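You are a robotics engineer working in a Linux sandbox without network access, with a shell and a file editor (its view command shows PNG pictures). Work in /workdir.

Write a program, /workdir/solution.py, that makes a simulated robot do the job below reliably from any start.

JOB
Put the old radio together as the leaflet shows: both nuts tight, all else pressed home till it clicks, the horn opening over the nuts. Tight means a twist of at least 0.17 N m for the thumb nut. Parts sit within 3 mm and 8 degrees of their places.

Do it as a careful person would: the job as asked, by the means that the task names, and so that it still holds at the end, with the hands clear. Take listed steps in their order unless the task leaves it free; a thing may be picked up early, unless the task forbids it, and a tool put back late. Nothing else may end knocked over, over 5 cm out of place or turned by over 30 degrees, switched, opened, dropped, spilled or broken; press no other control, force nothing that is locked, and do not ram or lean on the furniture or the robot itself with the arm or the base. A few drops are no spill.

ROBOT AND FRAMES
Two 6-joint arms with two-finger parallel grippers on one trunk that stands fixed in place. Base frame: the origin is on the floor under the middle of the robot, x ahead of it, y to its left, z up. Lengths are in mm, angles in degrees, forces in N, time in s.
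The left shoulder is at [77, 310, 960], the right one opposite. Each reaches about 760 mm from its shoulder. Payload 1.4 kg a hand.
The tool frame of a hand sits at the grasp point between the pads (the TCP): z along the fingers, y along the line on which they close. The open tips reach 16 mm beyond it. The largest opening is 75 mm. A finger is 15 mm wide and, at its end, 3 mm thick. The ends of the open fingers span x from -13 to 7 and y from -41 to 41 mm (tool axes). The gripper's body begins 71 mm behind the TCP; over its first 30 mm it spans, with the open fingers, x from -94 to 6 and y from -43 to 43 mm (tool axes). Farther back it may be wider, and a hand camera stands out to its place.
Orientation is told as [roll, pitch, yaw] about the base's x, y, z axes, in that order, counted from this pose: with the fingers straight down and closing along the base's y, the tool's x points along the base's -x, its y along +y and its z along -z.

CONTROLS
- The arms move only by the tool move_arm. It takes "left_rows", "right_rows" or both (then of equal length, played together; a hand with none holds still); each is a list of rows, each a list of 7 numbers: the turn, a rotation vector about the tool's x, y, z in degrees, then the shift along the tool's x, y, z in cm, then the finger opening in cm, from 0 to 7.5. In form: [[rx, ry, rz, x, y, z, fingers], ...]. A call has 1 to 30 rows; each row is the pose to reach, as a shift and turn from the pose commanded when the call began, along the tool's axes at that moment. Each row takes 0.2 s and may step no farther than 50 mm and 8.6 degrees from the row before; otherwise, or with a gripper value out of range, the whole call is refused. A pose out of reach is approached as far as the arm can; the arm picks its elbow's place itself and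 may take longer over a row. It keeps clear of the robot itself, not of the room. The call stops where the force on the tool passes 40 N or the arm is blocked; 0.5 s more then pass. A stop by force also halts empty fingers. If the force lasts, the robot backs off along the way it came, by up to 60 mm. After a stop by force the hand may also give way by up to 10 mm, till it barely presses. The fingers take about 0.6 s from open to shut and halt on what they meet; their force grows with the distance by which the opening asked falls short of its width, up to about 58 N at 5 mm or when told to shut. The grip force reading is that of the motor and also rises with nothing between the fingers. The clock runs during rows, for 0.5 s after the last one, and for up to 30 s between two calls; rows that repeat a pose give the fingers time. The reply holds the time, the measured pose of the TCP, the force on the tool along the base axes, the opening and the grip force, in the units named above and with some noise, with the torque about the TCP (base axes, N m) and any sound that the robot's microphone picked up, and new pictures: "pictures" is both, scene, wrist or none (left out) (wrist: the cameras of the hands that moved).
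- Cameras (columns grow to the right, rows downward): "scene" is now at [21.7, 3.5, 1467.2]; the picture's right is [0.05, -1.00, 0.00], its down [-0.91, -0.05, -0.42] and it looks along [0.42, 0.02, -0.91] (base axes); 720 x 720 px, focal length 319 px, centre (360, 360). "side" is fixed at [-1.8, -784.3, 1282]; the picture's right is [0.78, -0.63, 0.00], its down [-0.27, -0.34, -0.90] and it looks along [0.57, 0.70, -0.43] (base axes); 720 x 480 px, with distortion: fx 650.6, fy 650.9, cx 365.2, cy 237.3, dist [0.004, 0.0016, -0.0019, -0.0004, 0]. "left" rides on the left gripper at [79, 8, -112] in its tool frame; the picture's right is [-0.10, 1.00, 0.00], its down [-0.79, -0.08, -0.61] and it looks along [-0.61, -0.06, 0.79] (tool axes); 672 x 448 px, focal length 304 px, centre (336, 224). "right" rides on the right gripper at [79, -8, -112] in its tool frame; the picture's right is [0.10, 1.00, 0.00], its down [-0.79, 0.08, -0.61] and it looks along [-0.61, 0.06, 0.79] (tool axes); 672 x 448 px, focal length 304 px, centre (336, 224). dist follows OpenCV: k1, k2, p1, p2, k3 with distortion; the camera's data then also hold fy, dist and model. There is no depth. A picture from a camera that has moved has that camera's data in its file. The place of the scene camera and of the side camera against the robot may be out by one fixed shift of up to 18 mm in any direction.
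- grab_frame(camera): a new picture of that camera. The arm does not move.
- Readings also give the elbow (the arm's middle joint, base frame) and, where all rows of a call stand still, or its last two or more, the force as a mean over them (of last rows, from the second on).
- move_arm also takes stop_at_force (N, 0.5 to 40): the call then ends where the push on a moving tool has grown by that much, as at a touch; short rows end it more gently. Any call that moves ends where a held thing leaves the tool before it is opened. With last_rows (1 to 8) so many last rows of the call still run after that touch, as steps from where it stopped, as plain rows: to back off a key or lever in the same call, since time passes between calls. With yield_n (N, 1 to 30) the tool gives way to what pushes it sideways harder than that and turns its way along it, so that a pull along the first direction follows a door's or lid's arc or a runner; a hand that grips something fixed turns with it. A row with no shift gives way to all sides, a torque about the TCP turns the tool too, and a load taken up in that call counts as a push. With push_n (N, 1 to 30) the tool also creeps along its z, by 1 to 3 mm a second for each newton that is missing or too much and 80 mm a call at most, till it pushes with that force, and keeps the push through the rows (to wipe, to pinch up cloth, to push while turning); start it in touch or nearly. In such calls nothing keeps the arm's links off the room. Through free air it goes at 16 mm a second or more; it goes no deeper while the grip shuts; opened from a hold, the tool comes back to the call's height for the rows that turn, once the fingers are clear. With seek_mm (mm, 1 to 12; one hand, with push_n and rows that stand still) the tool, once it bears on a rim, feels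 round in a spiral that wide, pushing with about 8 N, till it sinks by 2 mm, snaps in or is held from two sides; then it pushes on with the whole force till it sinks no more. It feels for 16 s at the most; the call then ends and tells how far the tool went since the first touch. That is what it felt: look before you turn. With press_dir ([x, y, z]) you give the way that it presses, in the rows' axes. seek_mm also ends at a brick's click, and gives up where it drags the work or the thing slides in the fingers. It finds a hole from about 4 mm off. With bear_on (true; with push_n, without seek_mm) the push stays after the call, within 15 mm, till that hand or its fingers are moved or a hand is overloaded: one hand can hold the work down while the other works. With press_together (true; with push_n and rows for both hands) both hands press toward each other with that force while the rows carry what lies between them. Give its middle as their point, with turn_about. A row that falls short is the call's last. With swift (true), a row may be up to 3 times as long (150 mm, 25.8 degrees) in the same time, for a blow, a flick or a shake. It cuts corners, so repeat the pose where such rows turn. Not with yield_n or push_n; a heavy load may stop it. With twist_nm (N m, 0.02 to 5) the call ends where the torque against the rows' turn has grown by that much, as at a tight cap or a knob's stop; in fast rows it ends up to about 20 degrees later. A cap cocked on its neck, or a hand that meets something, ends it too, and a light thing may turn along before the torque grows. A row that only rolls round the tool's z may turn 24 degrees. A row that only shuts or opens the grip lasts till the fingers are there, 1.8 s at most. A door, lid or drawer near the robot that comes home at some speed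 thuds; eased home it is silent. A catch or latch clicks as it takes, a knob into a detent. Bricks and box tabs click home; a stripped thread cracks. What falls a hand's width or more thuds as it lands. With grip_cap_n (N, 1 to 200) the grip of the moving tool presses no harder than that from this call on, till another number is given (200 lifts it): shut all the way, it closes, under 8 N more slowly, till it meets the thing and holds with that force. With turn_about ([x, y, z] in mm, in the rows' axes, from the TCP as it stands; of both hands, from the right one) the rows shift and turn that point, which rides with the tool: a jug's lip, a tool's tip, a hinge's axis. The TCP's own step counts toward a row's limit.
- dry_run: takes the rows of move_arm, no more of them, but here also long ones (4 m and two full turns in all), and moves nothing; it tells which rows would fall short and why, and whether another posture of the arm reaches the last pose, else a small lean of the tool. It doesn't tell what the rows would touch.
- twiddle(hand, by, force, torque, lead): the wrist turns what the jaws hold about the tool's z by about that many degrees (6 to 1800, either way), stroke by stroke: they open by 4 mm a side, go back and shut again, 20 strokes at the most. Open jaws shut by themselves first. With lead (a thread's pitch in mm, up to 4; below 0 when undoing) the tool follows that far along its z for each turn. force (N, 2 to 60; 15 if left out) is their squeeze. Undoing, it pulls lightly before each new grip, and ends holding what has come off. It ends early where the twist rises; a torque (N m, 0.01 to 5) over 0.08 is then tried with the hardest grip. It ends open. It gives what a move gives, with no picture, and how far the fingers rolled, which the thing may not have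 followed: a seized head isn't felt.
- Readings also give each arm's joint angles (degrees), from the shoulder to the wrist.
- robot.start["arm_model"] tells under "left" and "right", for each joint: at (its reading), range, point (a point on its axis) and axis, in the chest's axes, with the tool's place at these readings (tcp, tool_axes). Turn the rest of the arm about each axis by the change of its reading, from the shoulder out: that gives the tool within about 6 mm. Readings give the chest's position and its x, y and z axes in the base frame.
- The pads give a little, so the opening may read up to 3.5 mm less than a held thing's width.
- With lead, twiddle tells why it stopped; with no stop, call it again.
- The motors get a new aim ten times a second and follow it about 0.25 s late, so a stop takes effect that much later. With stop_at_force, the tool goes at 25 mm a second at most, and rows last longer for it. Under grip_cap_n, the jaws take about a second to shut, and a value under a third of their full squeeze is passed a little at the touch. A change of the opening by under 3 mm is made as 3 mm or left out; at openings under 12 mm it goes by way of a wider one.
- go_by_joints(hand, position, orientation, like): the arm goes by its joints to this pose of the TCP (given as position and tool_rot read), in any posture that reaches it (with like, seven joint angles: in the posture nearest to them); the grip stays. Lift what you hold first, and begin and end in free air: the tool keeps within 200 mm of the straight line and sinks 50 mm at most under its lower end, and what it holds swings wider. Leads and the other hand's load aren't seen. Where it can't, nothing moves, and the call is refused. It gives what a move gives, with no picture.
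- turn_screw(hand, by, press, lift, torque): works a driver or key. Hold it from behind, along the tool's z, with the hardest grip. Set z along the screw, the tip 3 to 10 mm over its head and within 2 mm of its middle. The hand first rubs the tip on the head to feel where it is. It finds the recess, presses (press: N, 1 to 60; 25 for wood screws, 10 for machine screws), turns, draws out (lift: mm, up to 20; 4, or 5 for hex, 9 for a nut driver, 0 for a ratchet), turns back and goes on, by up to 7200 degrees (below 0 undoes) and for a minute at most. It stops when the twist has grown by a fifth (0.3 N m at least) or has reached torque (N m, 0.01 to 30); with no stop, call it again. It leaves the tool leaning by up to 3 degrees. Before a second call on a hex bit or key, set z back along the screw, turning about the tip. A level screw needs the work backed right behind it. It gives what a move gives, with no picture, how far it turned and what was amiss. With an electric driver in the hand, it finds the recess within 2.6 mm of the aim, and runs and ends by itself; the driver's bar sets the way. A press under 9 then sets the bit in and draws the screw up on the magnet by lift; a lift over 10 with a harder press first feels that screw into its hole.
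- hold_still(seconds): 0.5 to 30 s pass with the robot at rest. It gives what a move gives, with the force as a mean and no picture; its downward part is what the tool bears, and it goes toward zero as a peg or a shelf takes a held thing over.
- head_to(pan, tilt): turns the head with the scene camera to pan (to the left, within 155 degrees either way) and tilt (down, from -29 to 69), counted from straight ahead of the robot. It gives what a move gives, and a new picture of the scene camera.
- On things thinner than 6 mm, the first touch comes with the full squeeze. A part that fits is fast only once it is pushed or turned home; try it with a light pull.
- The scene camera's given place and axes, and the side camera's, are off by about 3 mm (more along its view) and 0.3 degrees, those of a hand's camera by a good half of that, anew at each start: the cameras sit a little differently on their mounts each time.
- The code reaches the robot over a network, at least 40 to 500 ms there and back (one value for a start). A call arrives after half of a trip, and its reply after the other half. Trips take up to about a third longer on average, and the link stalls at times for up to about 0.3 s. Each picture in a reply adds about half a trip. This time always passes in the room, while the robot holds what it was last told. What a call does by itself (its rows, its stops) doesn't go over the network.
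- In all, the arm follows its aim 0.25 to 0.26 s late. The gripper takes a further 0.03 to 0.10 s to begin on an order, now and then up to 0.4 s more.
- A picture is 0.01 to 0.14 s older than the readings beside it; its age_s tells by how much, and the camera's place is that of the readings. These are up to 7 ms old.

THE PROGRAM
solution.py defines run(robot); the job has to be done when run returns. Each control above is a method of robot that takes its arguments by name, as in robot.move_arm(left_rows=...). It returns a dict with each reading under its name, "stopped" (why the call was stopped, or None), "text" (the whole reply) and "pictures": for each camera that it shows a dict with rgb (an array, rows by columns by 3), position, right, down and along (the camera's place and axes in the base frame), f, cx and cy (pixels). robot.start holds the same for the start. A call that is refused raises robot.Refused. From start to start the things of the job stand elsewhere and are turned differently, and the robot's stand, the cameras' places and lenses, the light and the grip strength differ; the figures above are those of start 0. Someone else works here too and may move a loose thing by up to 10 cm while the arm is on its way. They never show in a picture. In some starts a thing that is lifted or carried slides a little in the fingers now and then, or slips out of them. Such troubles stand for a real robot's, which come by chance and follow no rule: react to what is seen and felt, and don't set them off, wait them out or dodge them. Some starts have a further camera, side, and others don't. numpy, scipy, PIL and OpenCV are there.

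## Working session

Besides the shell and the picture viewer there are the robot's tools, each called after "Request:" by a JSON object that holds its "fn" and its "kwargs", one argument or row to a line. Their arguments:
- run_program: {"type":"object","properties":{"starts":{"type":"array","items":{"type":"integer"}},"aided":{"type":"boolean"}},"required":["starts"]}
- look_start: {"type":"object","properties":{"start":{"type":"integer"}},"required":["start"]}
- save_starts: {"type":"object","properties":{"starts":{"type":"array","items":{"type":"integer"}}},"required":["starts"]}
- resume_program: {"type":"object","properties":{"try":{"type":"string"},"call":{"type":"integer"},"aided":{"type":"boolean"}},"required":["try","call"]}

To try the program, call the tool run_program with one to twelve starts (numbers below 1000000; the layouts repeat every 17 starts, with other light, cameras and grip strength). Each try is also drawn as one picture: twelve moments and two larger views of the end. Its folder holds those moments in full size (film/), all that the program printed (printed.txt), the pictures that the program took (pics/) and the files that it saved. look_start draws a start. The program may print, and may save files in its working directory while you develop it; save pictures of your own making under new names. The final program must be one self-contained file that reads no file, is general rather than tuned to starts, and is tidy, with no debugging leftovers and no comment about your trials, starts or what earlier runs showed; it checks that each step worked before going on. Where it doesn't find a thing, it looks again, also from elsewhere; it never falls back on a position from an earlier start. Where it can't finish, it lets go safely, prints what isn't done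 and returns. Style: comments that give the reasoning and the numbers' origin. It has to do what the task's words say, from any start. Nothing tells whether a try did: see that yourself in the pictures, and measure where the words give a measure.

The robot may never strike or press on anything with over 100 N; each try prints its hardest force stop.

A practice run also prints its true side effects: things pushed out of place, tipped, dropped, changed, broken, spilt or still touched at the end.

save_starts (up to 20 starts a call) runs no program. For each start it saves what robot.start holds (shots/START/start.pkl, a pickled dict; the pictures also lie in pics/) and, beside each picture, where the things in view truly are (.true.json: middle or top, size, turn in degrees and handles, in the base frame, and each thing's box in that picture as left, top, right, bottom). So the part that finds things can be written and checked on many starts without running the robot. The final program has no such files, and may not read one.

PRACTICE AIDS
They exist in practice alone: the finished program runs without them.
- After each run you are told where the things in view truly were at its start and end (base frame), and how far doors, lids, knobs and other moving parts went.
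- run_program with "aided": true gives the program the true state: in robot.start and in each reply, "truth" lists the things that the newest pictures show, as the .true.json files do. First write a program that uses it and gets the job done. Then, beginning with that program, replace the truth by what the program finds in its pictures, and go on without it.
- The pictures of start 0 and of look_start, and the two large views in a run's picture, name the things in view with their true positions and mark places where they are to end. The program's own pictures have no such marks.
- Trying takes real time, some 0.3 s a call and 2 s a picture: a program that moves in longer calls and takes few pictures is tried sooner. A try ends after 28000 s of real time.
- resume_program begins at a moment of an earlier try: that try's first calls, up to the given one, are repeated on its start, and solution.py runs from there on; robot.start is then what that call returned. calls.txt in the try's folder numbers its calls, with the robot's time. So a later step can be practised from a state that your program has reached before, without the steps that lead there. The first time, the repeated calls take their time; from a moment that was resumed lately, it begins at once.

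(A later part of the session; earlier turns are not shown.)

```bash
cd /workdir; mkdir -p v; python3 -c "
import pickle,numpy as np,cv2,json
ims=[]
for i in range(17):
    s=pickle.load(open(f'shots/{i}/start.pkl','rb'))
    print(i,list(s['pictures'].keys()),s['head pan, tilt'],s['chest position'],s['left_position'],s['right_position'],s['pictures']['scene']['f'],s['pictures']['left']['f'],s['pictures']['right']['f'],s['pictures']['scene']['position'])
    im=s['pictures']['scene']['rgb'][60:420,100:680]
    ims.append(im[:,:,::-1])
    t=json.load(open(f'shots/{i}/pics/000_scene.true.json'))
    for th in t['things']: print('   ',th['name'],th['centre'],th['size'],th['yaw'],th['tilt'],th['foot_top_z'])
ims.append(ims[0]*0)
for k in range(3):
    cv2.imwrite(f'v/all{k}.png',np.vstack([np.hstack(ims[6*k+2*r:6*k+2*r+2]) for r in range(3)]))
"
```

```text
0 ['scene', 'right', 'left', 'side'] [3.0, 65.4] [0.1, 0.0, 960.0] [268.5, 449.2, 980.0] [294.4, -156.8, 1013.7] 319.1 304.4 304.4 [  21.7    3.5 1467.2]
    radio cabinet [585.0, -40.0, 779.0] [358.0, 178.0, 78.0] -90.0 0 [740.0, 817.0]
    brass link [391.0, -93.0, 749.0] [76.0, 18.0, 18.0] -123.0 0 [740.0, 758.0]
    thumb nut [465.0, -296.0, 748.0] [25.0, 25.0, 17.0] -105.0 0 [740.0, 757.0]
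    thumb nut [455.0, -129.0, 748.0] [25.0, 25.0, 17.0] 172.0 0 [740.0, 757.0]
    radio knob [400.0, -244.0, 751.0] [48.0, 48.0, 23.0] 43.0 0 [740.0, 763.0]
    radio knob [491.0, -396.0, 751.0] [32.0, 32.0, 23.0] 81.0 0 [740.0, 763.0]
    radio valve [426.0, 37.0, 757.0] [33.0, 33.0, 87.0] 109.0 85 [736.0, 777.0]
    radio valve [632.0, 289.0, 757.0] [33.0, 33.0, 87.0] -32.0 85 [736.0, 777.0]
    radio valve [557.0, 378.0, 757.0] [33.0, 33.0, 87.0] 47.0 85 [736.0, 777.0]
    radio valve [466.0, 395.0, 757.0] [33.0, 33.0, 87.0] 8.0 85 [736.0, 777.0]
    tuning coil [643.0, 210.0, 748.0] [16.0, 51.0, 76.0] 50.0 91 [739.0, 757.0]
    tuning coil [432.0, 139.0, 748.0] [16.0, 51.0, 76.0] -152.0 91 [739.0, 757.0]
    speaker horn [619.0, -394.0, 789.0] [110.0, 98.0, 202.0] 13.0 90 [740.0, 838.0]
    coil holder [470.0, 245.0, 750.0] [120.0, 70.0, 20.0] -90.0 0 [740.0, 760.0]
1 ['scene', 'right', 'left', 'side'] [-6.9, 53.7] [-0.0, 0.0, 959.9] [272.8, 442.3, 979.2] [290.8, -163.7, 982.3] 355.8 304.4 304.4 [  37.4  -10.1 1482.7]
    radio cabinet [535.0, -40.0, 779.0] [358.0, 178.0, 78.0] -90.0 0 [740.0, 817.0]
    brass link [376.0, -220.0, 749.0] [76.0, 18.0, 18.0] 138.0 0 [740.0, 758.0]
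    thumb nut [429.0, -310.0, 748.0] [25.0, 25.0, 17.0] 24.0 0 [740.0, 757.0]
    thumb nut [374.0, -372.0, 748.0] [25.0, 25.0, 17.0] -30.0 0 [740.0, 757.0]
    radio knob [439.0, -378.0, 751.0] [48.0, 48.0, 23.0] -9.0 0 [740.0, 763.0]
    radio knob [534.0, -460.0, 751.0] [32.0, 32.0, 23.0] 21.0 0 [740.0, 763.0]
    radio valve [549.0, 323.0, 756.0] [33.0, 33.0, 87.0] -124.0 85 [734.0, 779.0]
    radio valve [609.0, 372.0, 756.0] [33.0, 33.0, 87.0] -42.0 85 [734.0, 779.0]
    radio valve [545.0, 163.0, 757.0] [33.0, 33.0, 87.0] -115.0 85 [735.0, 778.0]
    radio valve [329.0, 203.0, 757.0] [33.0, 33.0, 87.0] -101.0 85 [736.0, 777.0]
    tuning coil [380.0, 21.0, 748.0] [16.0, 51.0, 76.0] -112.0 91 [739.0, 757.0]
    tuning coil [509.0, 214.0, 758.0] [16.0, 51.0, 76.0] -113.0 84 [734.0, 781.0]
    speaker horn [564.0, -332.0, 841.0] [110.0, 98.0, 202.0] -118.0 0 [740.0, 942.0]
    coil holder [430.0, 240.0, 750.0] [120.0, 70.0, 20.0] -80.0 0 [740.0, 760.0]
2 ['scene', 'right', 'left', 'side'] [3.6, 58.2] [-0.2, 0.0, 959.9] [252.0, 467.8, 1016.4] [302.9, -141.2, 1007.8] 360.4 304.4 304.4 [  32.     4.9 1476.5]
    radio cabinet [533.0, 34.0, 779.0] [358.0, 178.0, 78.0] 88.0 0 [740.0, 817.0]
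    brass link [384.0, -111.0, 749.0] [76.0, 18.0, 18.0] 39.0 0 [740.0, 758.0]
    thumb nut [364.0, -177.0, 748.0] [25.0, 25.0, 17.0] 101.0 0 [740.0, 757.0]
    thumb nut [439.0, -265.0, 748.0] [25.0, 25.0, 17.0] 51.0 0 [740.0, 757.0]
    radio knob [376.0, 38.0, 751.0] [48.0, 48.0, 23.0] -134.0 0 [740.0, 763.0]
    radio knob [388.0, -280.0, 751.0] [32.0, 32.0, 23.0] -3.0 0 [740.0, 763.0]
    radio valve [608.0, 280.0, 783.0] [33.0, 33.0, 87.0] -76.0 0 [740.0, 827.0]
    radio valve [515.0, 278.0, 757.0] [33.0, 33.0, 87.0] -178.0 85 [736.0, 777.0]
    radio valve [372.0, 204.0, 757.0] [33.0, 33.0, 87.0] 175.0 85 [736.0, 777.0]
    radio valve [555.0, 408.0, 757.0] [33.0, 33.0, 87.0] -122.0 85 [736.0, 777.0]
    tuning coil [358.0, 345.0, 748.0] [16.0, 51.0, 76.0] -98.0 91 [739.0, 757.0]
    tuning coil [394.0, 123.0, 748.0] [16.0, 51.0, 76.0] -24.0 91 [739.0, 757.0]
    speaker horn [583.0, -358.0, 789.0] [110.0, 98.0, 202.0] 175.0 90 [740.0, 838.0]
    coil holder [420.0, 295.0, 750.0] [120.0, 70.0, 20.0] -90.0 0 [740.0, 760.0]
3 ['scene', 'right', 'left', 'side'] [-2.0, 54.8] [-0.1, 0.0, 960.1] [249.7, 110.5, 1025.9] [298.3, -150.1, 982.5] 279.8 304.4 304.4 [  36.6   -2.9 1481.2]
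    radio cabinet [536.0, -20.0, 779.0] [358.0, 178.0, 78.0] -90.0 0 [740.0, 817.0]
    brass link [448.0, -253.0, 749.0] [76.0, 18.0, 18.0] 37.0 0 [740.0, 758.0]
    thumb nut [381.0, -201.0, 748.0] [25.0, 25.0, 17.0] -16.0 0 [740.0, 757.0]
    thumb nut [452.0, -355.0, 748.0] [25.0, 25.0, 17.0] 131.0 0 [740.0, 757.0]
    radio knob [371.0, -67.0, 751.0] [48.0, 48.0, 23.0] -130.0 0 [740.0, 763.0]
    radio knob [379.0, -287.0, 751.0] [32.0, 32.0, 23.0] -81.0 0 [740.0, 763.0]
    radio valve [570.0, 262.0, 757.0] [33.0, 33.0, 87.0] 27.0 85 [736.0, 777.0]
    radio valve [515.0, 448.0, 757.0] [33.0, 33.0, 87.0] 11.0 85 [736.0, 777.0]
    radio valve [395.0, 144.0, 757.0] [33.0, 33.0, 87.0] 96.0 85 [736.0, 777.0]
    radio valve [316.0, 277.0, 757.0] [33.0, 33.0, 87.0] 48.0 85 [736.0, 777.0]
    tuning coil [492.0, 365.0, 748.0] [16.0, 51.0, 76.0] 143.0 91 [739.0, 757.0]
    tuning coil [489.0, 262.0, 748.0] [16.0, 51.0, 76.0] 139.0 91 [739.0, 757.0]
    speaker horn [555.0, -338.0, 841.0] [110.0, 98.0, 202.0] -97.0 0 [740.0, 942.0]
    coil holder [420.0, 295.0, 750.0] [120.0, 70.0, 20.0] -90.0 0 [740.0, 760.0]
4 ['scene', 'right', 'left', 'side'] [-1.6, 62.9] [0.1, -0.0, 959.9] [275.6, 439.1, 980.6] [298.8, -148.7, 1006.1] 333.6 304.4 304.4 [  25.4   -2.  1470.3]
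    radio cabinet [585.0, -90.0, 779.0] [358.0, 178.0, 78.0] -90.0 0 [740.0, 817.0]
    brass link [425.0, -307.0, 749.0] [76.0, 18.0, 18.0] 144.0 0 [740.0, 758.0]
    thumb nut [417.0, -423.0, 748.0] [25.0, 25.0, 17.0] -55.0 0 [740.0, 757.0]
    thumb nut [386.0, -191.0, 748.0] [25.0, 25.0, 17.0] -179.0 0 [740.0, 757.0]
    radio knob [414.0, -116.0, 751.0] [48.0, 48.0, 23.0] -60.0 0 [740.0, 763.0]
    radio knob [475.0, -408.0, 751.0] [32.0, 32.0, 23.0] -8.0 0 [740.0, 763.0]
    radio valve [522.0, 365.0, 757.0] [33.0, 33.0, 87.0] 131.0 85 [736.0, 777.0]
    radio valve [648.0, 212.0, 757.0] [33.0, 33.0, 87.0] -61.0 85 [736.0, 777.0]
    radio valve [641.0, 303.0, 757.0] [33.0, 33.0, 87.0] 4.0 85 [736.0, 777.0]
    radio valve [430.0, 73.0, 757.0] [33.0, 33.0, 87.0] -137.0 85 [736.0, 777.0]
    tuning coil [402.0, 211.0, 748.0] [16.0, 51.0, 76.0] 65.0 91 [739.0, 757.0]
    tuning coil [418.0, -5.0, 748.0] [16.0, 51.0, 76.0] -135.0 91 [739.0, 757.0]
    speaker horn [621.0, -399.0, 789.0] [110.0, 98.0, 202.0] -74.0 90 [740.0, 838.0]
    coil holder [470.0, 195.0, 750.0] [120.0, 70.0, 20.0] -90.0 0 [740.0, 760.0]
5 ['scene', 'right', 'left', 'side'] [-7.9, 58.4] [0.2, 0.1, 960.0] [278.0, 436.5, 980.4] [339.2, -201.8, 982.8] 297.1 304.4 304.4 [  31.2  -10.8 1476.1]
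    radio cabinet [535.0, -90.0, 779.0] [358.0, 178.0, 78.0] -90.0 0 [740.0, 817.0]
    brass link [439.0, -372.0, 749.0] [76.0, 18.0, 18.0] 122.0 0 [740.0, 758.0]
    thumb nut [392.0, -255.0, 748.0] [25.0, 25.0, 17.0] 103.0 0 [740.0, 757.0]
    thumb nut [361.0, -300.0, 748.0] [25.0, 25.0, 17.0] 97.0 0 [740.0, 757.0]
    radio knob [362.0, -489.0, 751.0] [48.0, 48.0, 23.0] 42.0 0 [740.0, 763.0]
    radio knob [463.0, -532.0, 751.0] [32.0, 32.0, 23.0] -4.0 0 [740.0, 763.0]
    radio valve [592.0, 156.0, 757.0] [33.0, 33.0, 87.0] 19.0 85 [736.0, 777.0]
    radio valve [586.0, 292.0, 757.0] [33.0, 33.0, 87.0] -124.0 85 [736.0, 777.0]
    radio valve [376.0, -118.0, 757.0] [33.0, 33.0, 87.0] -69.0 85 [736.0, 777.0]
    radio valve [370.0, 341.0, 757.0] [33.0, 33.0, 87.0] -2.0 85 [736.0, 777.0]
    tuning coil [476.0, 341.0, 748.0] [16.0, 51.0, 76.0] -175.0 91 [739.0, 757.0]
    tuning coil [383.0, 23.0, 748.0] [16.0, 51.0, 76.0] -158.0 91 [739.0, 757.0]
    speaker horn [571.0, -371.0, 841.0] [110.0, 98.0, 202.0] -104.0 0 [740.0, 942.0]
    coil holder [420.0, 195.0, 750.0] [120.0, 70.0, 20.0] -90.0 0 [740.0, 760.0]
6 ['scene', 'right', 'left', 'side'] [-3.6, 57.9] [0.0, -0.0, 960.0] [314.9, 110.3, 982.5] [297.9, -150.8, 982.3] 367.5 304.4 304.4 [  32.3   -4.9 1476.7]
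    radio cabinet [535.0, -40.0, 779.0] [358.0, 178.0, 78.0] -90.0 0 [740.0, 817.0]
    brass link [381.0, -191.0, 749.0] [76.0, 18.0, 18.0] 171.0 0 [740.0, 758.0]
    thumb nut [387.0, -47.0, 748.0] [25.0, 25.0, 17.0] -85.0 0 [740.0, 757.0]
    thumb nut [368.0, -282.0, 748.0] [25.0, 25.0, 17.0] -75.0 0 [740.0, 757.0]
    radio knob [431.0, -282.0, 751.0] [48.0, 48.0, 23.0] -95.0 0 [740.0, 763.0]
    radio knob [406.0, -421.0, 751.0] [32.0, 32.0, 23.0] 54.0 0 [740.0, 763.0]
    radio valve [618.0, 204.0, 757.0] [33.0, 33.0, 87.0] 76.0 85 [736.0, 777.0]
    radio valve [404.0, 95.0, 757.0] [33.0, 33.0, 87.0] 49.0 85 [736.0, 777.0]
    radio valve [333.0, 302.0, 757.0] [33.0, 33.0, 87.0] -159.0 82 [734.0, 779.0]
    radio valve [347.0, 177.0, 757.0] [33.0, 33.0, 87.0] -106.0 85 [736.0, 777.0]
    tuning coil [555.0, 326.0, 748.0] [16.0, 51.0, 76.0] -75.0 91 [739.0, 757.0]
    tuning coil [416.0, 375.0, 748.0] [16.0, 51.0, 76.0] -75.0 91 [739.0, 757.0]
    speaker horn [509.0, -380.0, 841.0] [110.0, 98.0, 202.0] -89.0 0 [740.0, 942.0]
    coil holder [420.0, 245.0, 750.0] [120.0, 70.0, 20.0] -90.0 0 [740.0, 760.0]
7 ['scene', 'right', 'left', 'side'] [4.6, 56.6] [-0.1, -0.1, 959.9] [302.6, 142.5, 982.3] [318.9, -101.9, 982.7] 312.3 304.4 304.4 [  34.1    6.5 1478.6]
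    radio cabinet [586.0, 13.0, 779.0] [358.0, 178.0, 78.0] -89.0 0 [740.0, 817.0]
    brass link [386.0, -116.0, 749.0] [76.0, 18.0, 18.0] -97.0 0 [740.0, 758.0]
    thumb nut [654.0, -226.0, 748.0] [25.0, 25.0, 17.0] 16.0 0 [740.0, 757.0]
    thumb nut [407.0, -330.0, 748.0] [25.0, 25.0, 17.0] -11.0 0 [740.0, 757.0]
    radio knob [408.0, 58.0, 751.0] [48.0, 48.0, 23.0] 45.0 0 [740.0, 763.0]
    radio knob [420.0, -278.0, 751.0] [32.0, 32.0, 23.0] -141.0 0 [740.0, 763.0]
    radio valve [541.0, 440.0, 757.0] [33.0, 33.0, 87.0] 35.0 85 [736.0, 777.0]
    radio valve [423.0, 138.0, 757.0] [33.0, 33.0, 87.0] -18.0 85 [736.0, 777.0]
    radio valve [382.0, 319.0, 757.0] [33.0, 33.0, 87.0] 28.0 85 [736.0, 777.0]
    radio valve [441.0, 426.0, 757.0] [33.0, 33.0, 87.0] 86.0 85 [736.0, 777.0]
    tuning coil [563.0, 294.0, 748.0] [16.0, 51.0, 76.0] -120.0 91 [739.0, 757.0]
    tuning coil [413.0, 223.0, 748.0] [16.0, 51.0, 76.0] -90.0 91 [739.0, 757.0]
    speaker horn [605.0, -375.0, 789.0] [110.0, 98.0, 202.0] 139.0 90 [740.0, 838.0]
    coil holder [470.0, 295.0, 750.0] [120.0, 70.0, 20.0] -90.0 0 [740.0, 760.0]
8 ['scene', 'right', 'left', 'side'] [4.4, 58.3] [-0.1, 0.1, 959.9] [331.5, 216.4, 982.4] [309.9, -121.6, 983.0] 332.3 304.4 304.4 [  31.8    6.1 1476.3]
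    radio cabinet [535.0, 10.0, 779.0] [358.0, 178.0, 78.0] -90.0 0 [740.0, 817.0]
    brass link [373.0, 14.0, 749.0] [76.0, 18.0, 18.0] -174.0 0 [740.0, 758.0]
    thumb nut [449.0, -330.0, 748.0] [25.0, 25.0, 17.0] -177.0 0 [740.0, 757.0]
    thumb nut [363.0, -156.0, 748.0] [25.0, 25.0, 17.0] -176.0 0 [740.0, 757.0]
    radio knob [352.0, -363.0, 751.0] [48.0, 48.0, 23.0] 16.0 0 [740.0, 763.0]
    radio knob [412.0, -158.0, 751.0] [32.0, 32.0, 23.0] 87.0 0 [740.0, 763.0]
    radio valve [424.0, 437.0, 757.0] [33.0, 33.0, 87.0] 133.0 85 [736.0, 777.0]
    radio valve [395.0, -73.0, 757.0] [33.0, 33.0, 87.0] -71.0 85 [736.0, 777.0]
    radio valve [360.0, 121.0, 757.0] [33.0, 33.0, 87.0] -69.0 85 [736.0, 777.0]
    radio valve [571.0, 430.0, 757.0] [33.0, 33.0, 87.0] 7.0 85 [736.0, 777.0]
    tuning coil [573.0, 311.0, 748.0] [16.0, 51.0, 76.0] -90.0 91 [739.0, 757.0]
    tuning coil [340.0, 267.0, 748.0] [16.0, 51.0, 76.0] 82.0 91 [739.0, 757.0]
    speaker horn [560.0, -384.0, 789.0] [110.0, 98.0, 202.0] 158.0 90 [740.0, 838.0]
    coil holder [420.0, 295.0, 750.0] [120.0, 70.0, 20.0] -90.0 0 [740.0, 760.0]
    radio leaflet [759.0, 261.0, 873.0] [420.0, 193.0, 265.0] -90.0 0 [740.0, 1005.0]
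9 ['scene', 'right', 'left', 'side'] [3.4, 58.9] [-0.0, 0.2, 959.9] [298.4, 152.0, 982.2] [316.6, -110.5, 982.2] 284.5 304.4 304.4 [  31.1    4.5 1475.4]
    radio cabinet [534.0, -13.0, 779.0] [358.0, 178.0, 78.0] -89.0 0 [740.0, 817.0]
    brass link [438.0, -306.0, 749.0] [76.0, 18.0, 18.0] -132.0 0 [740.0, 758.0]
    thumb nut [400.0, 49.0, 748.0] [25.0, 25.0, 17.0] 100.0 0 [740.0, 757.0]
    thumb nut [365.0, -28.0, 748.0] [25.0, 25.0, 17.0] 162.0 0 [740.0, 757.0]
    radio knob [376.0, -121.0, 751.0] [48.0, 48.0, 23.0] -45.0 0 [740.0, 763.0]
    radio knob [454.0, -408.0, 751.0] [32.0, 32.0, 23.0] -45.0 0 [740.0, 763.0]
    radio valve [517.0, 345.0, 757.0] [33.0, 33.0, 87.0] 146.0 85 [736.0, 777.0]
    radio valve [558.0, 262.0, 757.0] [33.0, 33.0, 87.0] -99.0 85 [736.0, 777.0]
    radio valve [348.0, 286.0, 757.0] [33.0, 33.0, 87.0] -107.0 85 [736.0, 777.0]
    radio valve [338.0, 134.0, 757.0] [33.0, 33.0, 87.0] 165.0 83 [735.0, 778.0]
    tuning coil [448.0, 433.0, 748.0] [16.0, 51.0, 76.0] 80.0 91 [739.0, 757.0]
    tuning coil [611.0, 260.0, 748.0] [16.0, 51.0, 76.0] 57.0 91 [739.0, 757.0]
    speaker horn [585.0, -293.0, 841.0] [110.0, 98.0, 202.0] -115.0 0 [740.0, 942.0]
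    coil holder [420.0, 295.0, 750.0] [120.0, 70.0, 20.0] -90.0 0 [740.0, 760.0]
10 ['scene', 'right', 'left', 'side'] [3.5, 58.1] [-0.1, 0.0, 959.9] [293.7, 159.9, 982.6] [319.4, -101.5, 982.8] 281.9 304.4 304.4 [  32.2    4.8 1476.5]
    radio cabinet [535.0, 10.0, 779.0] [358.0, 178.0, 78.0] -90.0 0 [740.0, 817.0]
    brass link [415.0, -233.0, 749.0] [76.0, 18.0, 18.0] -28.0 0 [740.0, 758.0]
    thumb nut [413.0, -324.0, 748.0] [25.0, 25.0, 17.0] 61.0 0 [740.0, 757.0]
    thumb nut [348.0, -403.0, 748.0] [25.0, 25.0, 17.0] 20.0 0 [740.0, 757.0]
    radio knob [526.0, -380.0, 751.0] [48.0, 48.0, 23.0] 167.0 0 [740.0, 763.0]
    radio knob [339.0, -320.0, 751.0] [32.0, 32.0, 23.0] -80.0 0 [740.0, 763.0]
    radio valve [588.0, 376.0, 757.0] [33.0, 33.0, 87.0] 38.0 85 [736.0, 777.0]
    radio valve [379.0, -18.0, 757.0] [33.0, 33.0, 87.0] 81.0 85 [736.0, 777.0]
    radio valve [599.0, 271.0, 757.0] [33.0, 33.0, 87.0] 52.0 85 [736.0, 777.0]
    radio valve [435.0, 439.0, 757.0] [33.0, 33.0, 87.0] 100.0 85 [736.0, 777.0]
    tuning coil [393.0, 157.0, 748.0] [16.0, 51.0, 76.0] 154.0 91 [739.0, 757.0]
    tuning coil [489.0, 301.0, 748.0] [16.0, 51.0, 76.0] -90.0 91 [739.0, 757.0]
    speaker horn [580.0, -263.0, 789.0] [110.0, 98.0, 202.0] -90.0 90 [740.0, 838.0]
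    coil holder [420.0, 295.0, 750.0] [120.0, 70.0, 20.0] -90.0 0 [740.0, 760.0]
11 ['scene', 'right', 'left', 'side'] [8.8, 57.7] [-0.2, -0.0, 960.0] [296.9, 152.0, 1024.1] [263.3, -75.9, 982.4] 322.9 304.4 304.4 [  31.9   12.  1477.1]
    radio cabinet [585.0, 60.0, 779.0] [358.0, 178.0, 78.0] -90.0 0 [740.0, 817.0]
    brass link [567.0, -196.0, 749.0] [76.0, 18.0, 18.0] 160.0 0 [740.0, 758.0]
    thumb nut [415.0, 57.0, 748.0] [25.0, 25.0, 17.0] 31.0 0 [740.0, 757.0]
    thumb nut [440.0, -65.0, 748.0] [25.0, 25.0, 17.0] -102.0 0 [740.0, 757.0]
    radio knob [431.0, -249.0, 751.0] [48.0, 48.0, 23.0] -61.0 0 [740.0, 763.0]
    radio knob [388.0, -160.0, 751.0] [32.0, 32.0, 23.0] -99.0 0 [740.0, 763.0]
    radio valve [379.0, 325.0, 757.0] [33.0, 33.0, 87.0] -15.0 85 [736.0, 777.0]
    radio valve [441.0, 491.0, 757.0] [33.0, 33.0, 87.0] 163.0 85 [736.0, 777.0]
    radio valve [432.0, 125.0, 756.0] [33.0, 33.0, 87.0] -159.0 85 [734.0, 779.0]
    radio valve [625.0, 311.0, 757.0] [33.0, 33.0, 87.0] 108.0 85 [736.0, 777.0]
    tuning coil [468.0, 239.0, 755.0] [16.0, 51.0, 76.0] 61.0 79 [736.0, 774.0]
    tuning coil [434.0, 191.0, 748.0] [16.0, 51.0, 76.0] -118.0 91 [739.0, 757.0]
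    speaker horn [608.0, -344.0, 789.0] [110.0, 98.0, 202.0] 0.0 90 [740.0, 838.0]
    coil holder [470.0, 345.0, 750.0] [120.0, 70.0, 20.0] -90.0 0 [740.0, 760.0]
12 ['scene', 'right', 'left', 'side'] [-7.1, 57.6] [-0.1, -0.1, 959.9] [311.0, 121.8, 995.4] [323.7, -226.5, 1015.4] 313.9 304.4 304.4 [  32.4   -9.8 1477.3]
    radio cabinet [535.0, -90.0, 779.0] [358.0, 178.0, 78.0] -90.0 0 [740.0, 817.0]
    brass link [499.0, -493.0, 749.0] [76.0, 18.0, 18.0] -144.0 0 [740.0, 758.0]
    thumb nut [358.0, -284.0, 748.0] [25.0, 25.0, 17.0] -96.0 0 [740.0, 757.0]
    thumb nut [421.0, -337.0, 748.0] [25.0, 25.0, 17.0] -7.0 0 [740.0, 757.0]
    radio knob [353.0, -456.0, 751.0] [48.0, 48.0, 23.0] 60.0 0 [740.0, 763.0]
    radio knob [368.0, -111.0, 751.0] [32.0, 32.0, 23.0] 51.0 0 [740.0, 763.0]
    radio valve [510.0, 175.0, 757.0] [33.0, 33.0, 87.0] 54.0 85 [736.0, 777.0]
    radio valve [595.0, 134.0, 757.0] [33.0, 33.0, 87.0] -68.0 85 [737.0, 777.0]
    radio valve [379.0, 2.0, 757.0] [33.0, 33.0, 87.0] -135.0 85 [736.0, 777.0]
    radio valve [572.0, 354.0, 757.0] [33.0, 33.0, 87.0] 48.0 85 [736.0, 777.0]
    tuning coil [387.0, -199.0, 748.0] [16.0, 51.0, 76.0] -108.0 91 [739.0, 757.0]
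    tuning coil [414.0, 307.0, 748.0] [16.0, 51.0, 76.0] 71.0 91 [739.0, 757.0]
    speaker horn [517.0, -374.0, 789.0] [110.0, 98.0, 202.0] -86.0 90 [740.0, 838.0]
    coil holder [420.0, 195.0, 750.0] [120.0, 70.0, 20.0] -90.0 0 [740.0, 760.0]
13 ['scene', 'right', 'left', 'side'] [2.7, 51.3] [-0.1, -0.0, 960.0] [227.2, 495.2, 1006.3] [288.1, -422.5, 980.6] 327.4 304.4 304.4 [  41.     4.1 1486.4]
    radio cabinet [529.0, 109.0, 779.0] [358.0, 178.0, 78.0] -90.0 0 [740.0, 817.0]
    brass link [361.0, -57.0, 749.0] [76.0, 18.0, 18.0] 165.0 0 [740.0, 758.0]
    thumb nut [386.0, 90.0, 748.0] [25.0, 25.0, 17.0] 114.0 0 [740.0, 757.0]
    thumb nut [454.0, -198.0, 748.0] [25.0, 25.0, 17.0] -126.0 0 [740.0, 757.0]
    radio knob [602.0, -138.0, 751.0] [48.0, 48.0, 23.0] 25.0 0 [740.0, 763.0]
    radio knob [522.0, -182.0, 751.0] [32.0, 32.0, 23.0] -17.0 0 [740.0, 763.0]
    radio valve [524.0, 370.0, 757.0] [33.0, 33.0, 87.0] -20.0 85 [736.0, 777.0]
    radio valve [351.0, 161.0, 757.0] [33.0, 33.0, 87.0] -17.0 85 [736.0, 777.0]
    radio valve [523.0, 462.0, 757.0] [33.0, 33.0, 87.0] 91.0 85 [736.0, 777.0]
    radio valve [457.0, 498.0, 757.0] [33.0, 33.0, 87.0] 0.0 85 [736.0, 777.0]
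    tuning coil [589.0, 533.0, 748.0] [16.0, 51.0, 76.0] -103.0 91 [739.0, 757.0]
    tuning coil [340.0, 381.0, 748.0] [16.0, 51.0, 76.0] 50.0 91 [739.0, 757.0]
    speaker horn [480.0, -324.0, 789.0] [110.0, 98.0, 202.0] -95.0 90 [740.0, 838.0]
    coil holder [420.0, 395.0, 750.0] [120.0, 70.0, 20.0] -90.0 0 [740.0, 760.0]
14 ['scene', 'right', 'left', 'side'] [0.1, 58.9] [-0.0, 0.1, 959.9] [295.6, 157.3, 982.3] [262.6, -77.9, 982.0] 324.8 304.4 304.4 [3.1200e+01 1.0000e-01 1.4753e+03]
    radio cabinet [535.0, 60.0, 779.0] [358.0, 178.0, 78.0] -90.0 0 [740.0, 817.0]
    brass link [466.0, -184.0, 749.0] [76.0, 18.0, 18.0] -38.0 0 [740.0, 758.0]
    thumb nut [375.0, -333.0, 748.0] [25.0, 25.0, 17.0] 59.0 0 [740.0, 757.0]
    thumb nut [361.0, 0.0, 748.0] [25.0, 25.0, 17.0] 175.0 0 [740.0, 757.0]
    radio knob [368.0, 91.0, 751.0] [48.0, 48.0, 23.0] -123.0 0 [740.0, 763.0]
    radio knob [363.0, -108.0, 751.0] [32.0, 32.0, 23.0] 122.0 0 [740.0, 763.0]
    radio valve [607.0, 350.0, 756.0] [33.0, 33.0, 87.0] -15.0 85 [730.0, 783.0]
    radio valve [488.0, 470.0, 757.0] [33.0, 33.0, 87.0] 90.0 85 [736.0, 777.0]
    radio valve [367.0, 208.0, 757.0] [33.0, 33.0, 87.0] -129.0 85 [736.0, 777.0]
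    radio valve [600.0, 276.0, 756.0] [33.0, 33.0, 87.0] -58.0 86 [731.0, 781.0]
    tuning coil [322.0, 324.0, 748.0] [16.0, 51.0, 76.0] 76.0 91 [739.0, 757.0]
    tuning coil [517.0, 388.0, 748.0] [16.0, 51.0, 76.0] 1.0 91 [739.0, 757.0]
    speaker horn [532.0, -257.0, 789.0] [110.0, 98.0, 202.0] 27.0 90 [740.0, 838.0]
    coil holder [434.0, 338.0, 750.0] [120.0, 70.0, 20.0] -78.0 0 [740.0, 760.0]
15 ['scene', 'right', 'left', 'side'] [5.0, 58.9] [-0.0, 0.0, 960.1] [333.1, 271.7, 1021.4] [272.4, -32.0, 982.6] 319.8 304.4 304.4 [  31.     6.8 1475.5]
    radio cabinet [535.0, 60.0, 779.0] [358.0, 178.0, 78.0] -90.0 0 [740.0, 817.0]
    brass link [587.0, -384.0, 749.0] [76.0, 18.0, 18.0] -17.0 0 [740.0, 758.0]
    thumb nut [438.0, -345.0, 748.0] [25.0, 25.0, 17.0] -46.0 0 [740.0, 757.0]
    thumb nut [374.0, -29.0, 748.0] [25.0, 25.0, 17.0] 134.0 0 [740.0, 757.0]
    radio knob [347.0, 84.0, 751.0] [48.0, 48.0, 23.0] -14.0 0 [740.0, 763.0]
    radio knob [338.0, -127.0, 751.0] [32.0, 32.0, 23.0] -164.0 0 [740.0, 763.0]
    radio valve [594.0, 429.0, 757.0] [33.0, 33.0, 87.0] -129.0 85 [736.0, 777.0]
    radio valve [459.0, 507.0, 757.0] [33.0, 33.0, 87.0] -108.0 85 [736.0, 777.0]
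    radio valve [373.0, 216.0, 757.0] [33.0, 33.0, 87.0] 95.0 85 [736.0, 777.0]
    radio valve [536.0, 434.0, 757.0] [33.0, 33.0, 87.0] 100.0 85 [736.0, 777.0]
    tuning coil [524.0, 316.0, 748.0] [16.0, 51.0, 76.0] -10.0 91 [739.0, 757.0]
    tuning coil [612.0, 303.0, 748.0] [16.0, 51.0, 76.0] 55.0 91 [739.0, 757.0]
    speaker horn [478.0, -227.0, 789.0] [110.0, 98.0, 202.0] 34.0 90 [740.0, 838.0]
    coil holder [420.0, 345.0, 750.0] [120.0, 70.0, 20.0] -90.0 0 [740.0, 760.0]
16 ['scene', 'right', 'left', 'side'] [4.3, 52.8] [-0.0, 0.0, 959.9] [268.0, 451.1, 1030.6] [304.2, -139.5, 1004.7] 319.3 304.4 304.4 [  38.9    6.3 1484. ]
    radio cabinet [535.0, 10.0, 779.0] [358.0, 178.0, 78.0] -90.0 0 [740.0, 817.0]
    brass link [373.0, -64.0, 749.0] [76.0, 18.0, 18.0] -95.0 0 [740.0, 758.0]
    thumb nut [360.0, -232.0, 748.0] [25.0, 25.0, 17.0] -17.0 0 [740.0, 757.0]
    thumb nut [459.0, -304.0, 748.0] [25.0, 25.0, 17.0] -122.0 0 [740.0, 757.0]
    radio knob [466.0, -221.0, 751.0] [48.0, 48.0, 23.0] 19.0 0 [740.0, 763.0]
    radio knob [407.0, -364.0, 751.0] [32.0, 32.0, 23.0] -7.0 0 [740.0, 763.0]
    radio valve [602.0, 311.0, 757.0] [33.0, 33.0, 87.0] -122.0 85 [736.0, 777.0]
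    radio valve [472.0, 453.0, 757.0] [33.0, 33.0, 87.0] 110.0 85 [736.0, 777.0]
    radio valve [568.0, 423.0, 757.0] [33.0, 33.0, 87.0] -32.0 85 [736.0, 777.0]
    radio valve [378.0, 101.0, 757.0] [33.0, 33.0, 87.0] 50.0 85 [736.0, 777.0]
    tuning coil [346.0, 339.0, 748.0] [16.0, 51.0, 76.0] -90.0 91 [739.0, 757.0]
    tuning coil [387.0, 178.0, 748.0] [16.0, 51.0, 76.0] 177.0 91 [739.0, 757.0]
    speaker horn [570.0, -282.0, 841.0] [110.0, 98.0, 202.0] -101.0 0 [740.0, 942.0]
    coil holder [420.0, 295.0, 750.0] [120.0, 70.0, 20.0] -90.0 0 [740.0, 760.0]
```

View /workdir/v/all0.png

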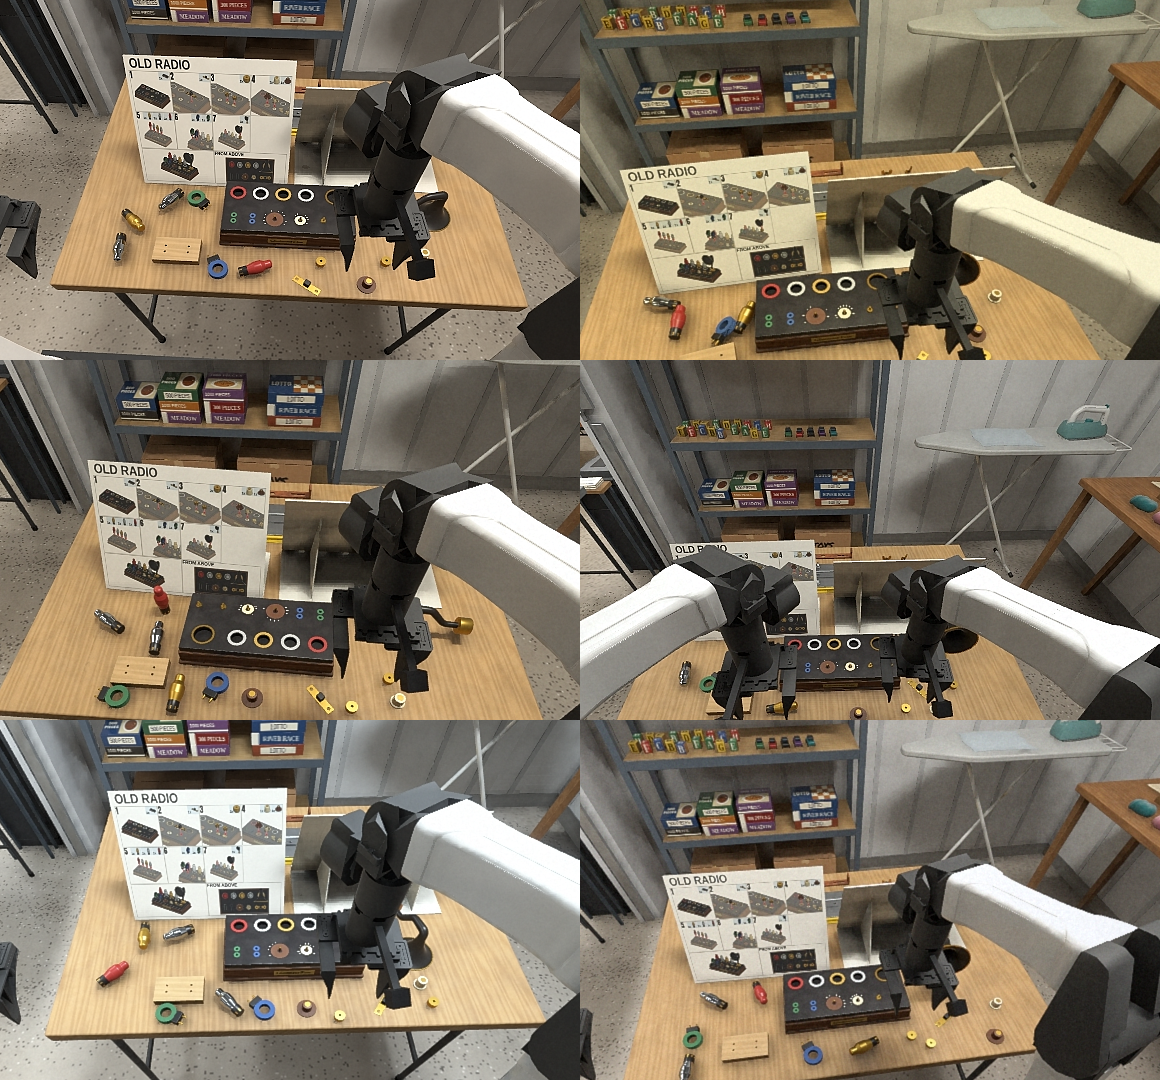

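View /workdir/v/all1.png

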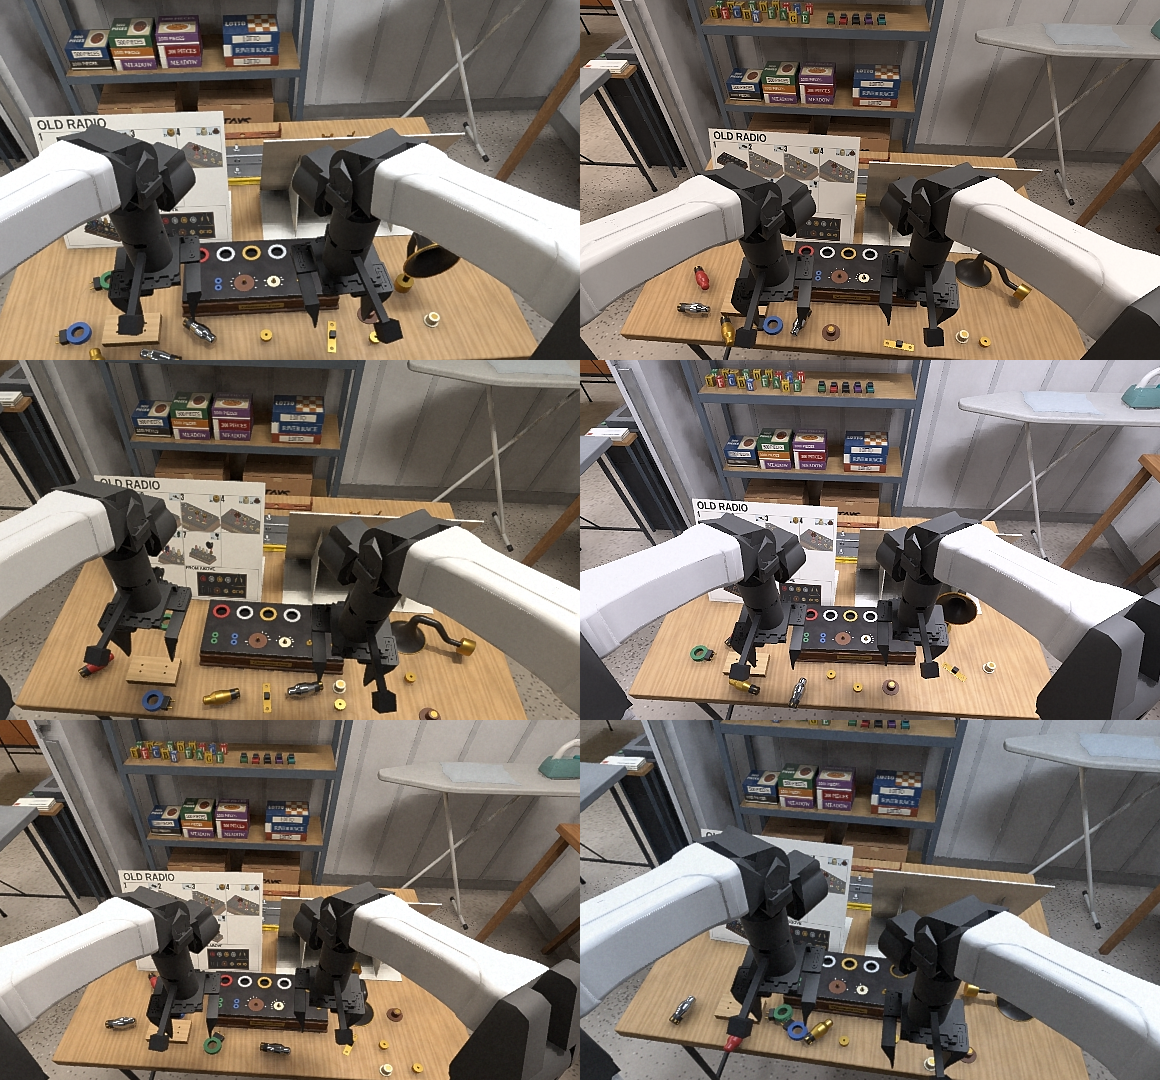

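View /workdir/v/all2.png

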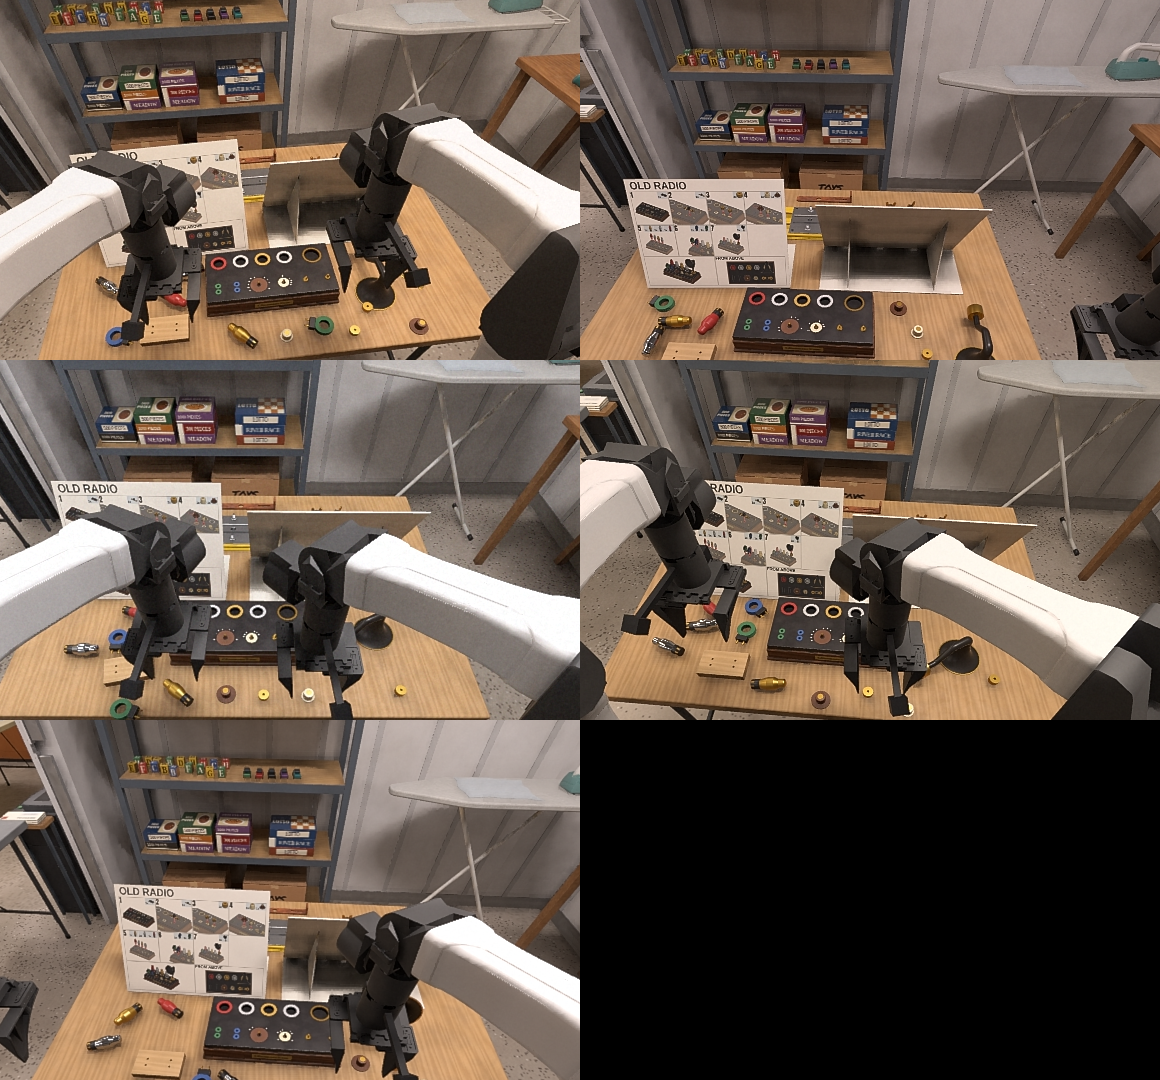

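```bash
cd /workdir; mkdir -p dev; cat > dev/kin0.py <<'E'
import pickle,numpy as np
from scipy.spatial.transform import Rotation as Ro
np.set_printoptions(precision=2,suppress=True,linewidth=160)
for i in (0,3,13):
  s=pickle.load(open(f'shots/{i}/start.pkl','rb'))
  for h in('left','right'):
    m=s['arm_model'][h]
    P=np.array(m['point']);A=np.array(m['axis']);q0=np.array(m['at'])
    # bring to q=[0,0,0,90,90,90,0]
    q=np.array([0,0,0,90,90,90,0.])
    T=np.eye(4);out=[]
    for k in range(7):
        out.append((T[:3,:3]@P[k]+T[:3,3],T[:3,:3]@A[k]))
        if k==2: continue
        R=Ro.from_rotvec(A[k]/np.linalg.norm(A[k])*np.radians(q[k]-q0[k])).as_matrix()
        M=np.eye(4);M[:3,:3]=R;M[:3,3]=P[k]-R@P[k];T=T@M
    print(i,h)
    for p,a in out: print('  ',p,a)
    print('  tcp',T[:3,:3]@m['tcp']+T[:3,3],(T[:3,:3]@np.array(m['tool_axes']).T).T.ravel())
E
python3 dev/kin0.py | head -40
```

```text
0 left
   [ 60.  300.  -40.9] [ 0.  0. -1.]
   [ 80.03 299.95   0.  ] [0. 1. 0.]
   [ 80.03 299.95   0.  ] [0. 0. 0.]
   [ 80.   299.96 264.04] [0. 1. 0.]
   [325.07 300.   323.97] [ 0.  1. -0.]
   [364.55 299.99 250.04] [ 1. -0.  0.]
   [325.06 299.99 214.66] [-0.  0.  1.]
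  tcp [281.06 299.95  83.73] [-1. -0.  0.  0.  1. -0.  0. -0. -1.]
0 right
   [  60.  -300.   -40.9] [0. 0. 1.]
   [  79.99 -299.99    0.  ] [-0.  1.  0.]
   [  79.99 -299.99    0.  ] [0. 0. 0.]
   [  80.   -299.94  264.02] [-0.  1. -0.]
   [ 324.98 -300.    324.01] [-0.  1. -0.]
   [ 364.47 -299.97  249.96] [-1. -0.  0.]
   [ 325.03 -299.99  214.71] [ 0. -0. -1.]
  tcp [ 280.95 -300.05   83.73] [-1. -0.  0.  0.  1. -0.  0. -0. -1.]
3 left
   [ 60.  300.  -40.9] [ 0.  0. -1.]
   [ 80.05 299.97  -0.  ] [-0.  1.  0.]
   [ 80.05 299.97  -0.  ] [0. 0. 0.]
   [ 80.   299.98 264.  ] [-0.  1. -0.]
   [325.   300.01 324.04] [-0.  1.  0.]
   [364.44 299.96 249.95] [ 1.  0. -0.]
   [324.97 299.97 214.73] [0. 0. 1.]
  tcp [280.93 299.95  83.68] [-1.  0.  0.  0.  1. -0. -0. -0. -1.]
3 right
   [  60.  -300.   -40.9] [0. 0. 1.]
   [  80.04 -299.97    0.  ] [-0.  1.  0.]
   [  80.04 -299.97    0.  ] [0. 0. 0.]
   [  80.04 -299.95  264.03] [-0.  1. -0.]
   [ 325.03 -299.96  323.96] [-0.  1. -0.]
   [ 364.55 -300.    250.  ] [-1. -0.  0.]
   [ 325.   -300.    214.66] [-0. -0. -1.]
  tcp [ 281.02 -300.01   83.72] [-1. -0.  0. -0.  1. -0. -0. -0. -1.]
13 left
   [ 60.  300.  -40.9] [ 0.  0. -1.]
   [ 79.96 299.98   0.  ] [-0.  1.  0.]
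   [ 79.96 299.98   0.  ] [0. 0. 0.]
```

```bash
cd /workdir; cat > dev/base.py <<'E'
import numpy as np, cv2, pickle, time
from scipy.spatial.transform import Rotation as Ro
np.set_printoptions(precision=1,suppress=True,linewidth=160)
DOWN=np.diag([-1.,1,-1])
def rv(v): return Ro.from_rotvec(np.radians(np.asarray(v,float))).as_matrix()
def vr(R): return np.degrees(Ro.from_matrix(R).as_rotvec())
def from_rpy(a): return Ro.from_euler('xyz',a,degrees=True).as_matrix()@DOWN
def to_rpy(R): return Ro.from_matrix(R@DOWN).as_euler('xyz',degrees=True)
def unit(v): v=np.asarray(v,float); return v/np.linalg.norm(v)
SIDE={'left':1,'right':-1}
FORE=np.hypot(245,60); FA=np.degrees(np.arctan2(60,245))
def ik(hand,p,R):
    s=SIDE[hand]
    W=p-R@np.array([44,0,166.3])-np.array([60,300*s,960])
    az=np.arctan2(W[1],W[0]); r=np.array([np.cos(az),np.sin(az),0]); n=np.array([-r[1],r[0],0])
    z=R[:,2]; u=z-n*(z@n); u=u/np.linalg.norm(u)
    j6=np.degrees(np.arcsin(z@n))
    hp=np.degrees(np.arctan2(-u[2],u@r))
    a=np.array([W@r-20,W[2]])-74*np.array([u@r,u[2]])
    d=np.linalg.norm(a)
    c=(d*d-264**2-FORE**2)/(2*264*FORE)
    if abs(c)>1: return None,d
    bend=np.degrees(np.arccos(c))
    j2=np.degrees(np.arctan2(a[0],a[1])-np.arctan2(FORE*np.sin(np.radians(bend)),264+FORE*c))
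    j4=bend+FA
    j5=hp-j2-(j4-90)
    ax6=np.cross(u,n)
    x0=-ax6; y0=np.cross(z,x0)
    x0=x0 if True else x0
    j7=np.degrees(np.arctan2(R[:,0]@y0,R[:,0]@x0))
    return np.array([np.degrees(az),j2,j4,j5,j6,j7]),d
if __name__=='__main__':
    for i in (0,3):
        s=pickle.load(open(f'shots/{i}/start.pkl','rb'))
        for h in SIDE: print(ik(h,np.array(s[h+'_position']),from_rpy(s[h+'_tool_rot'])),s[h+'_joint angles'])
E
python3 dev/base.py
```

```text
(array([ 30.4,   4.3, 100.1,  75.2,   0.4,  30. ]), np.float64(376.551443400186)) [-30.4, 4.3, 0.0, 100.1, 75.3, 90.4, -30.1]
(array([27.1,  9.2, 86.9, 83.7,  0.4, 26.9]), np.float64(414.63203967533315)) [27.0, 9.2, 0.0, 86.9, 83.6, 89.7, 26.8]
(array([-38.8,   6.7,  87. ,  85.8,  -0.4, -38.6]), np.float64(414.3413970649907)) [38.8, 6.7, 0.0, 87.0, 85.9, 89.6, 38.7]
(array([27.9, 10.2, 92.9, 76.7,  0.2, 27.5]), np.float64(397.9894909374279)) [27.9, 10.2, 0.0, 93.0, 76.7, 89.7, 27.5]
```

```bash
cd /workdir; cat > dev/ex_common.py <<'E'
CAMP={'left':np.array([79,8,-112.]),'right':np.array([79,-8,-112.])}
class Arm:
    def __init__(s,robot,hand):
        s.r=robot;s.h=hand;s.last=robot.start
        s.cp,s.cR=s.pose(); s.gap=s.last[hand+'_finger_gap']
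    def pose(s):
        return np.array(s.last[s.h+'_position'],float),from_rpy(s.last[s.h+'_tool_rot'])
    def go(s,p,R,gap=None,step=40,astep=8,hold=1,**kw):
        p=np.array(p,float)
        if gap is not None: s.gap=gap
        d=s.cR.T@(p-s.cp); w=vr(s.cR.T@R)
        n=int(max(1,np.ceil(np.linalg.norm(d)/step),np.ceil(np.linalg.norm(w)/astep)))
        rows=[list(w*k/n)+list(d*k/n/10)+[s.gap/10] for k in list(range(1,n+1))+[n]*hold]
        s.last=s.r.move_arm(**{s.h+'_rows':rows},**kw)
        s.cp,s.cR=p,R
        mp,mR=s.pose()
        print(s.h,'t',s.last['t'],'cmd',p,'err',mp-p,'rerr',vr(mR@R.T),'F',s.last[s.h+'_ft_force'],'stop',s.last['stopped'],s.last[s.h+'_joint angles'])
        return s.last
E
cat dev/base.py | sed '/^if __name__/,$d' > solution.py; cat dev/ex_common.py >> solution.py; cat >> solution.py <<'E'
import os,sys
def run(robot):
    print(os.getcwd(),sys.version,os.path.exists('/workdir/dev/base.py'),[k for k in dir(robot) if k[0]!='_'])
    print(robot.start.get('truth'))
    L=Arm(robot,'left');R=Arm(robot,'right')
    L.go([420,261,1000],from_rpy([0,-20,0]))
    r=L.go([650,261,980],from_rpy([0,-46,0]),pictures='wrist')
    print(r['text']); print(r.keys()); print(r.get('truth'))
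    for y in (400,310,220,130):
        L.go([715,y,1010],from_rpy([0,-46,0]),pictures='wrist')
    for y in (130,220,310,400):
        L.go([690,y,945],from_rpy([0,-46,0]),pictures='wrist')
    for y in (360,160):
        L.go([660,y,880],from_rpy([0,-46,0]),pictures='wrist')
    L.go([450,261,1000],from_rpy([0,-20,0]))
    R.go([520,-60,930],from_rpy([0,-10,0]),pictures='both')
    R.go([560,-60,880],from_rpy([0,-25,0]),pictures='wrist')
E
```

```text
(no output)
```

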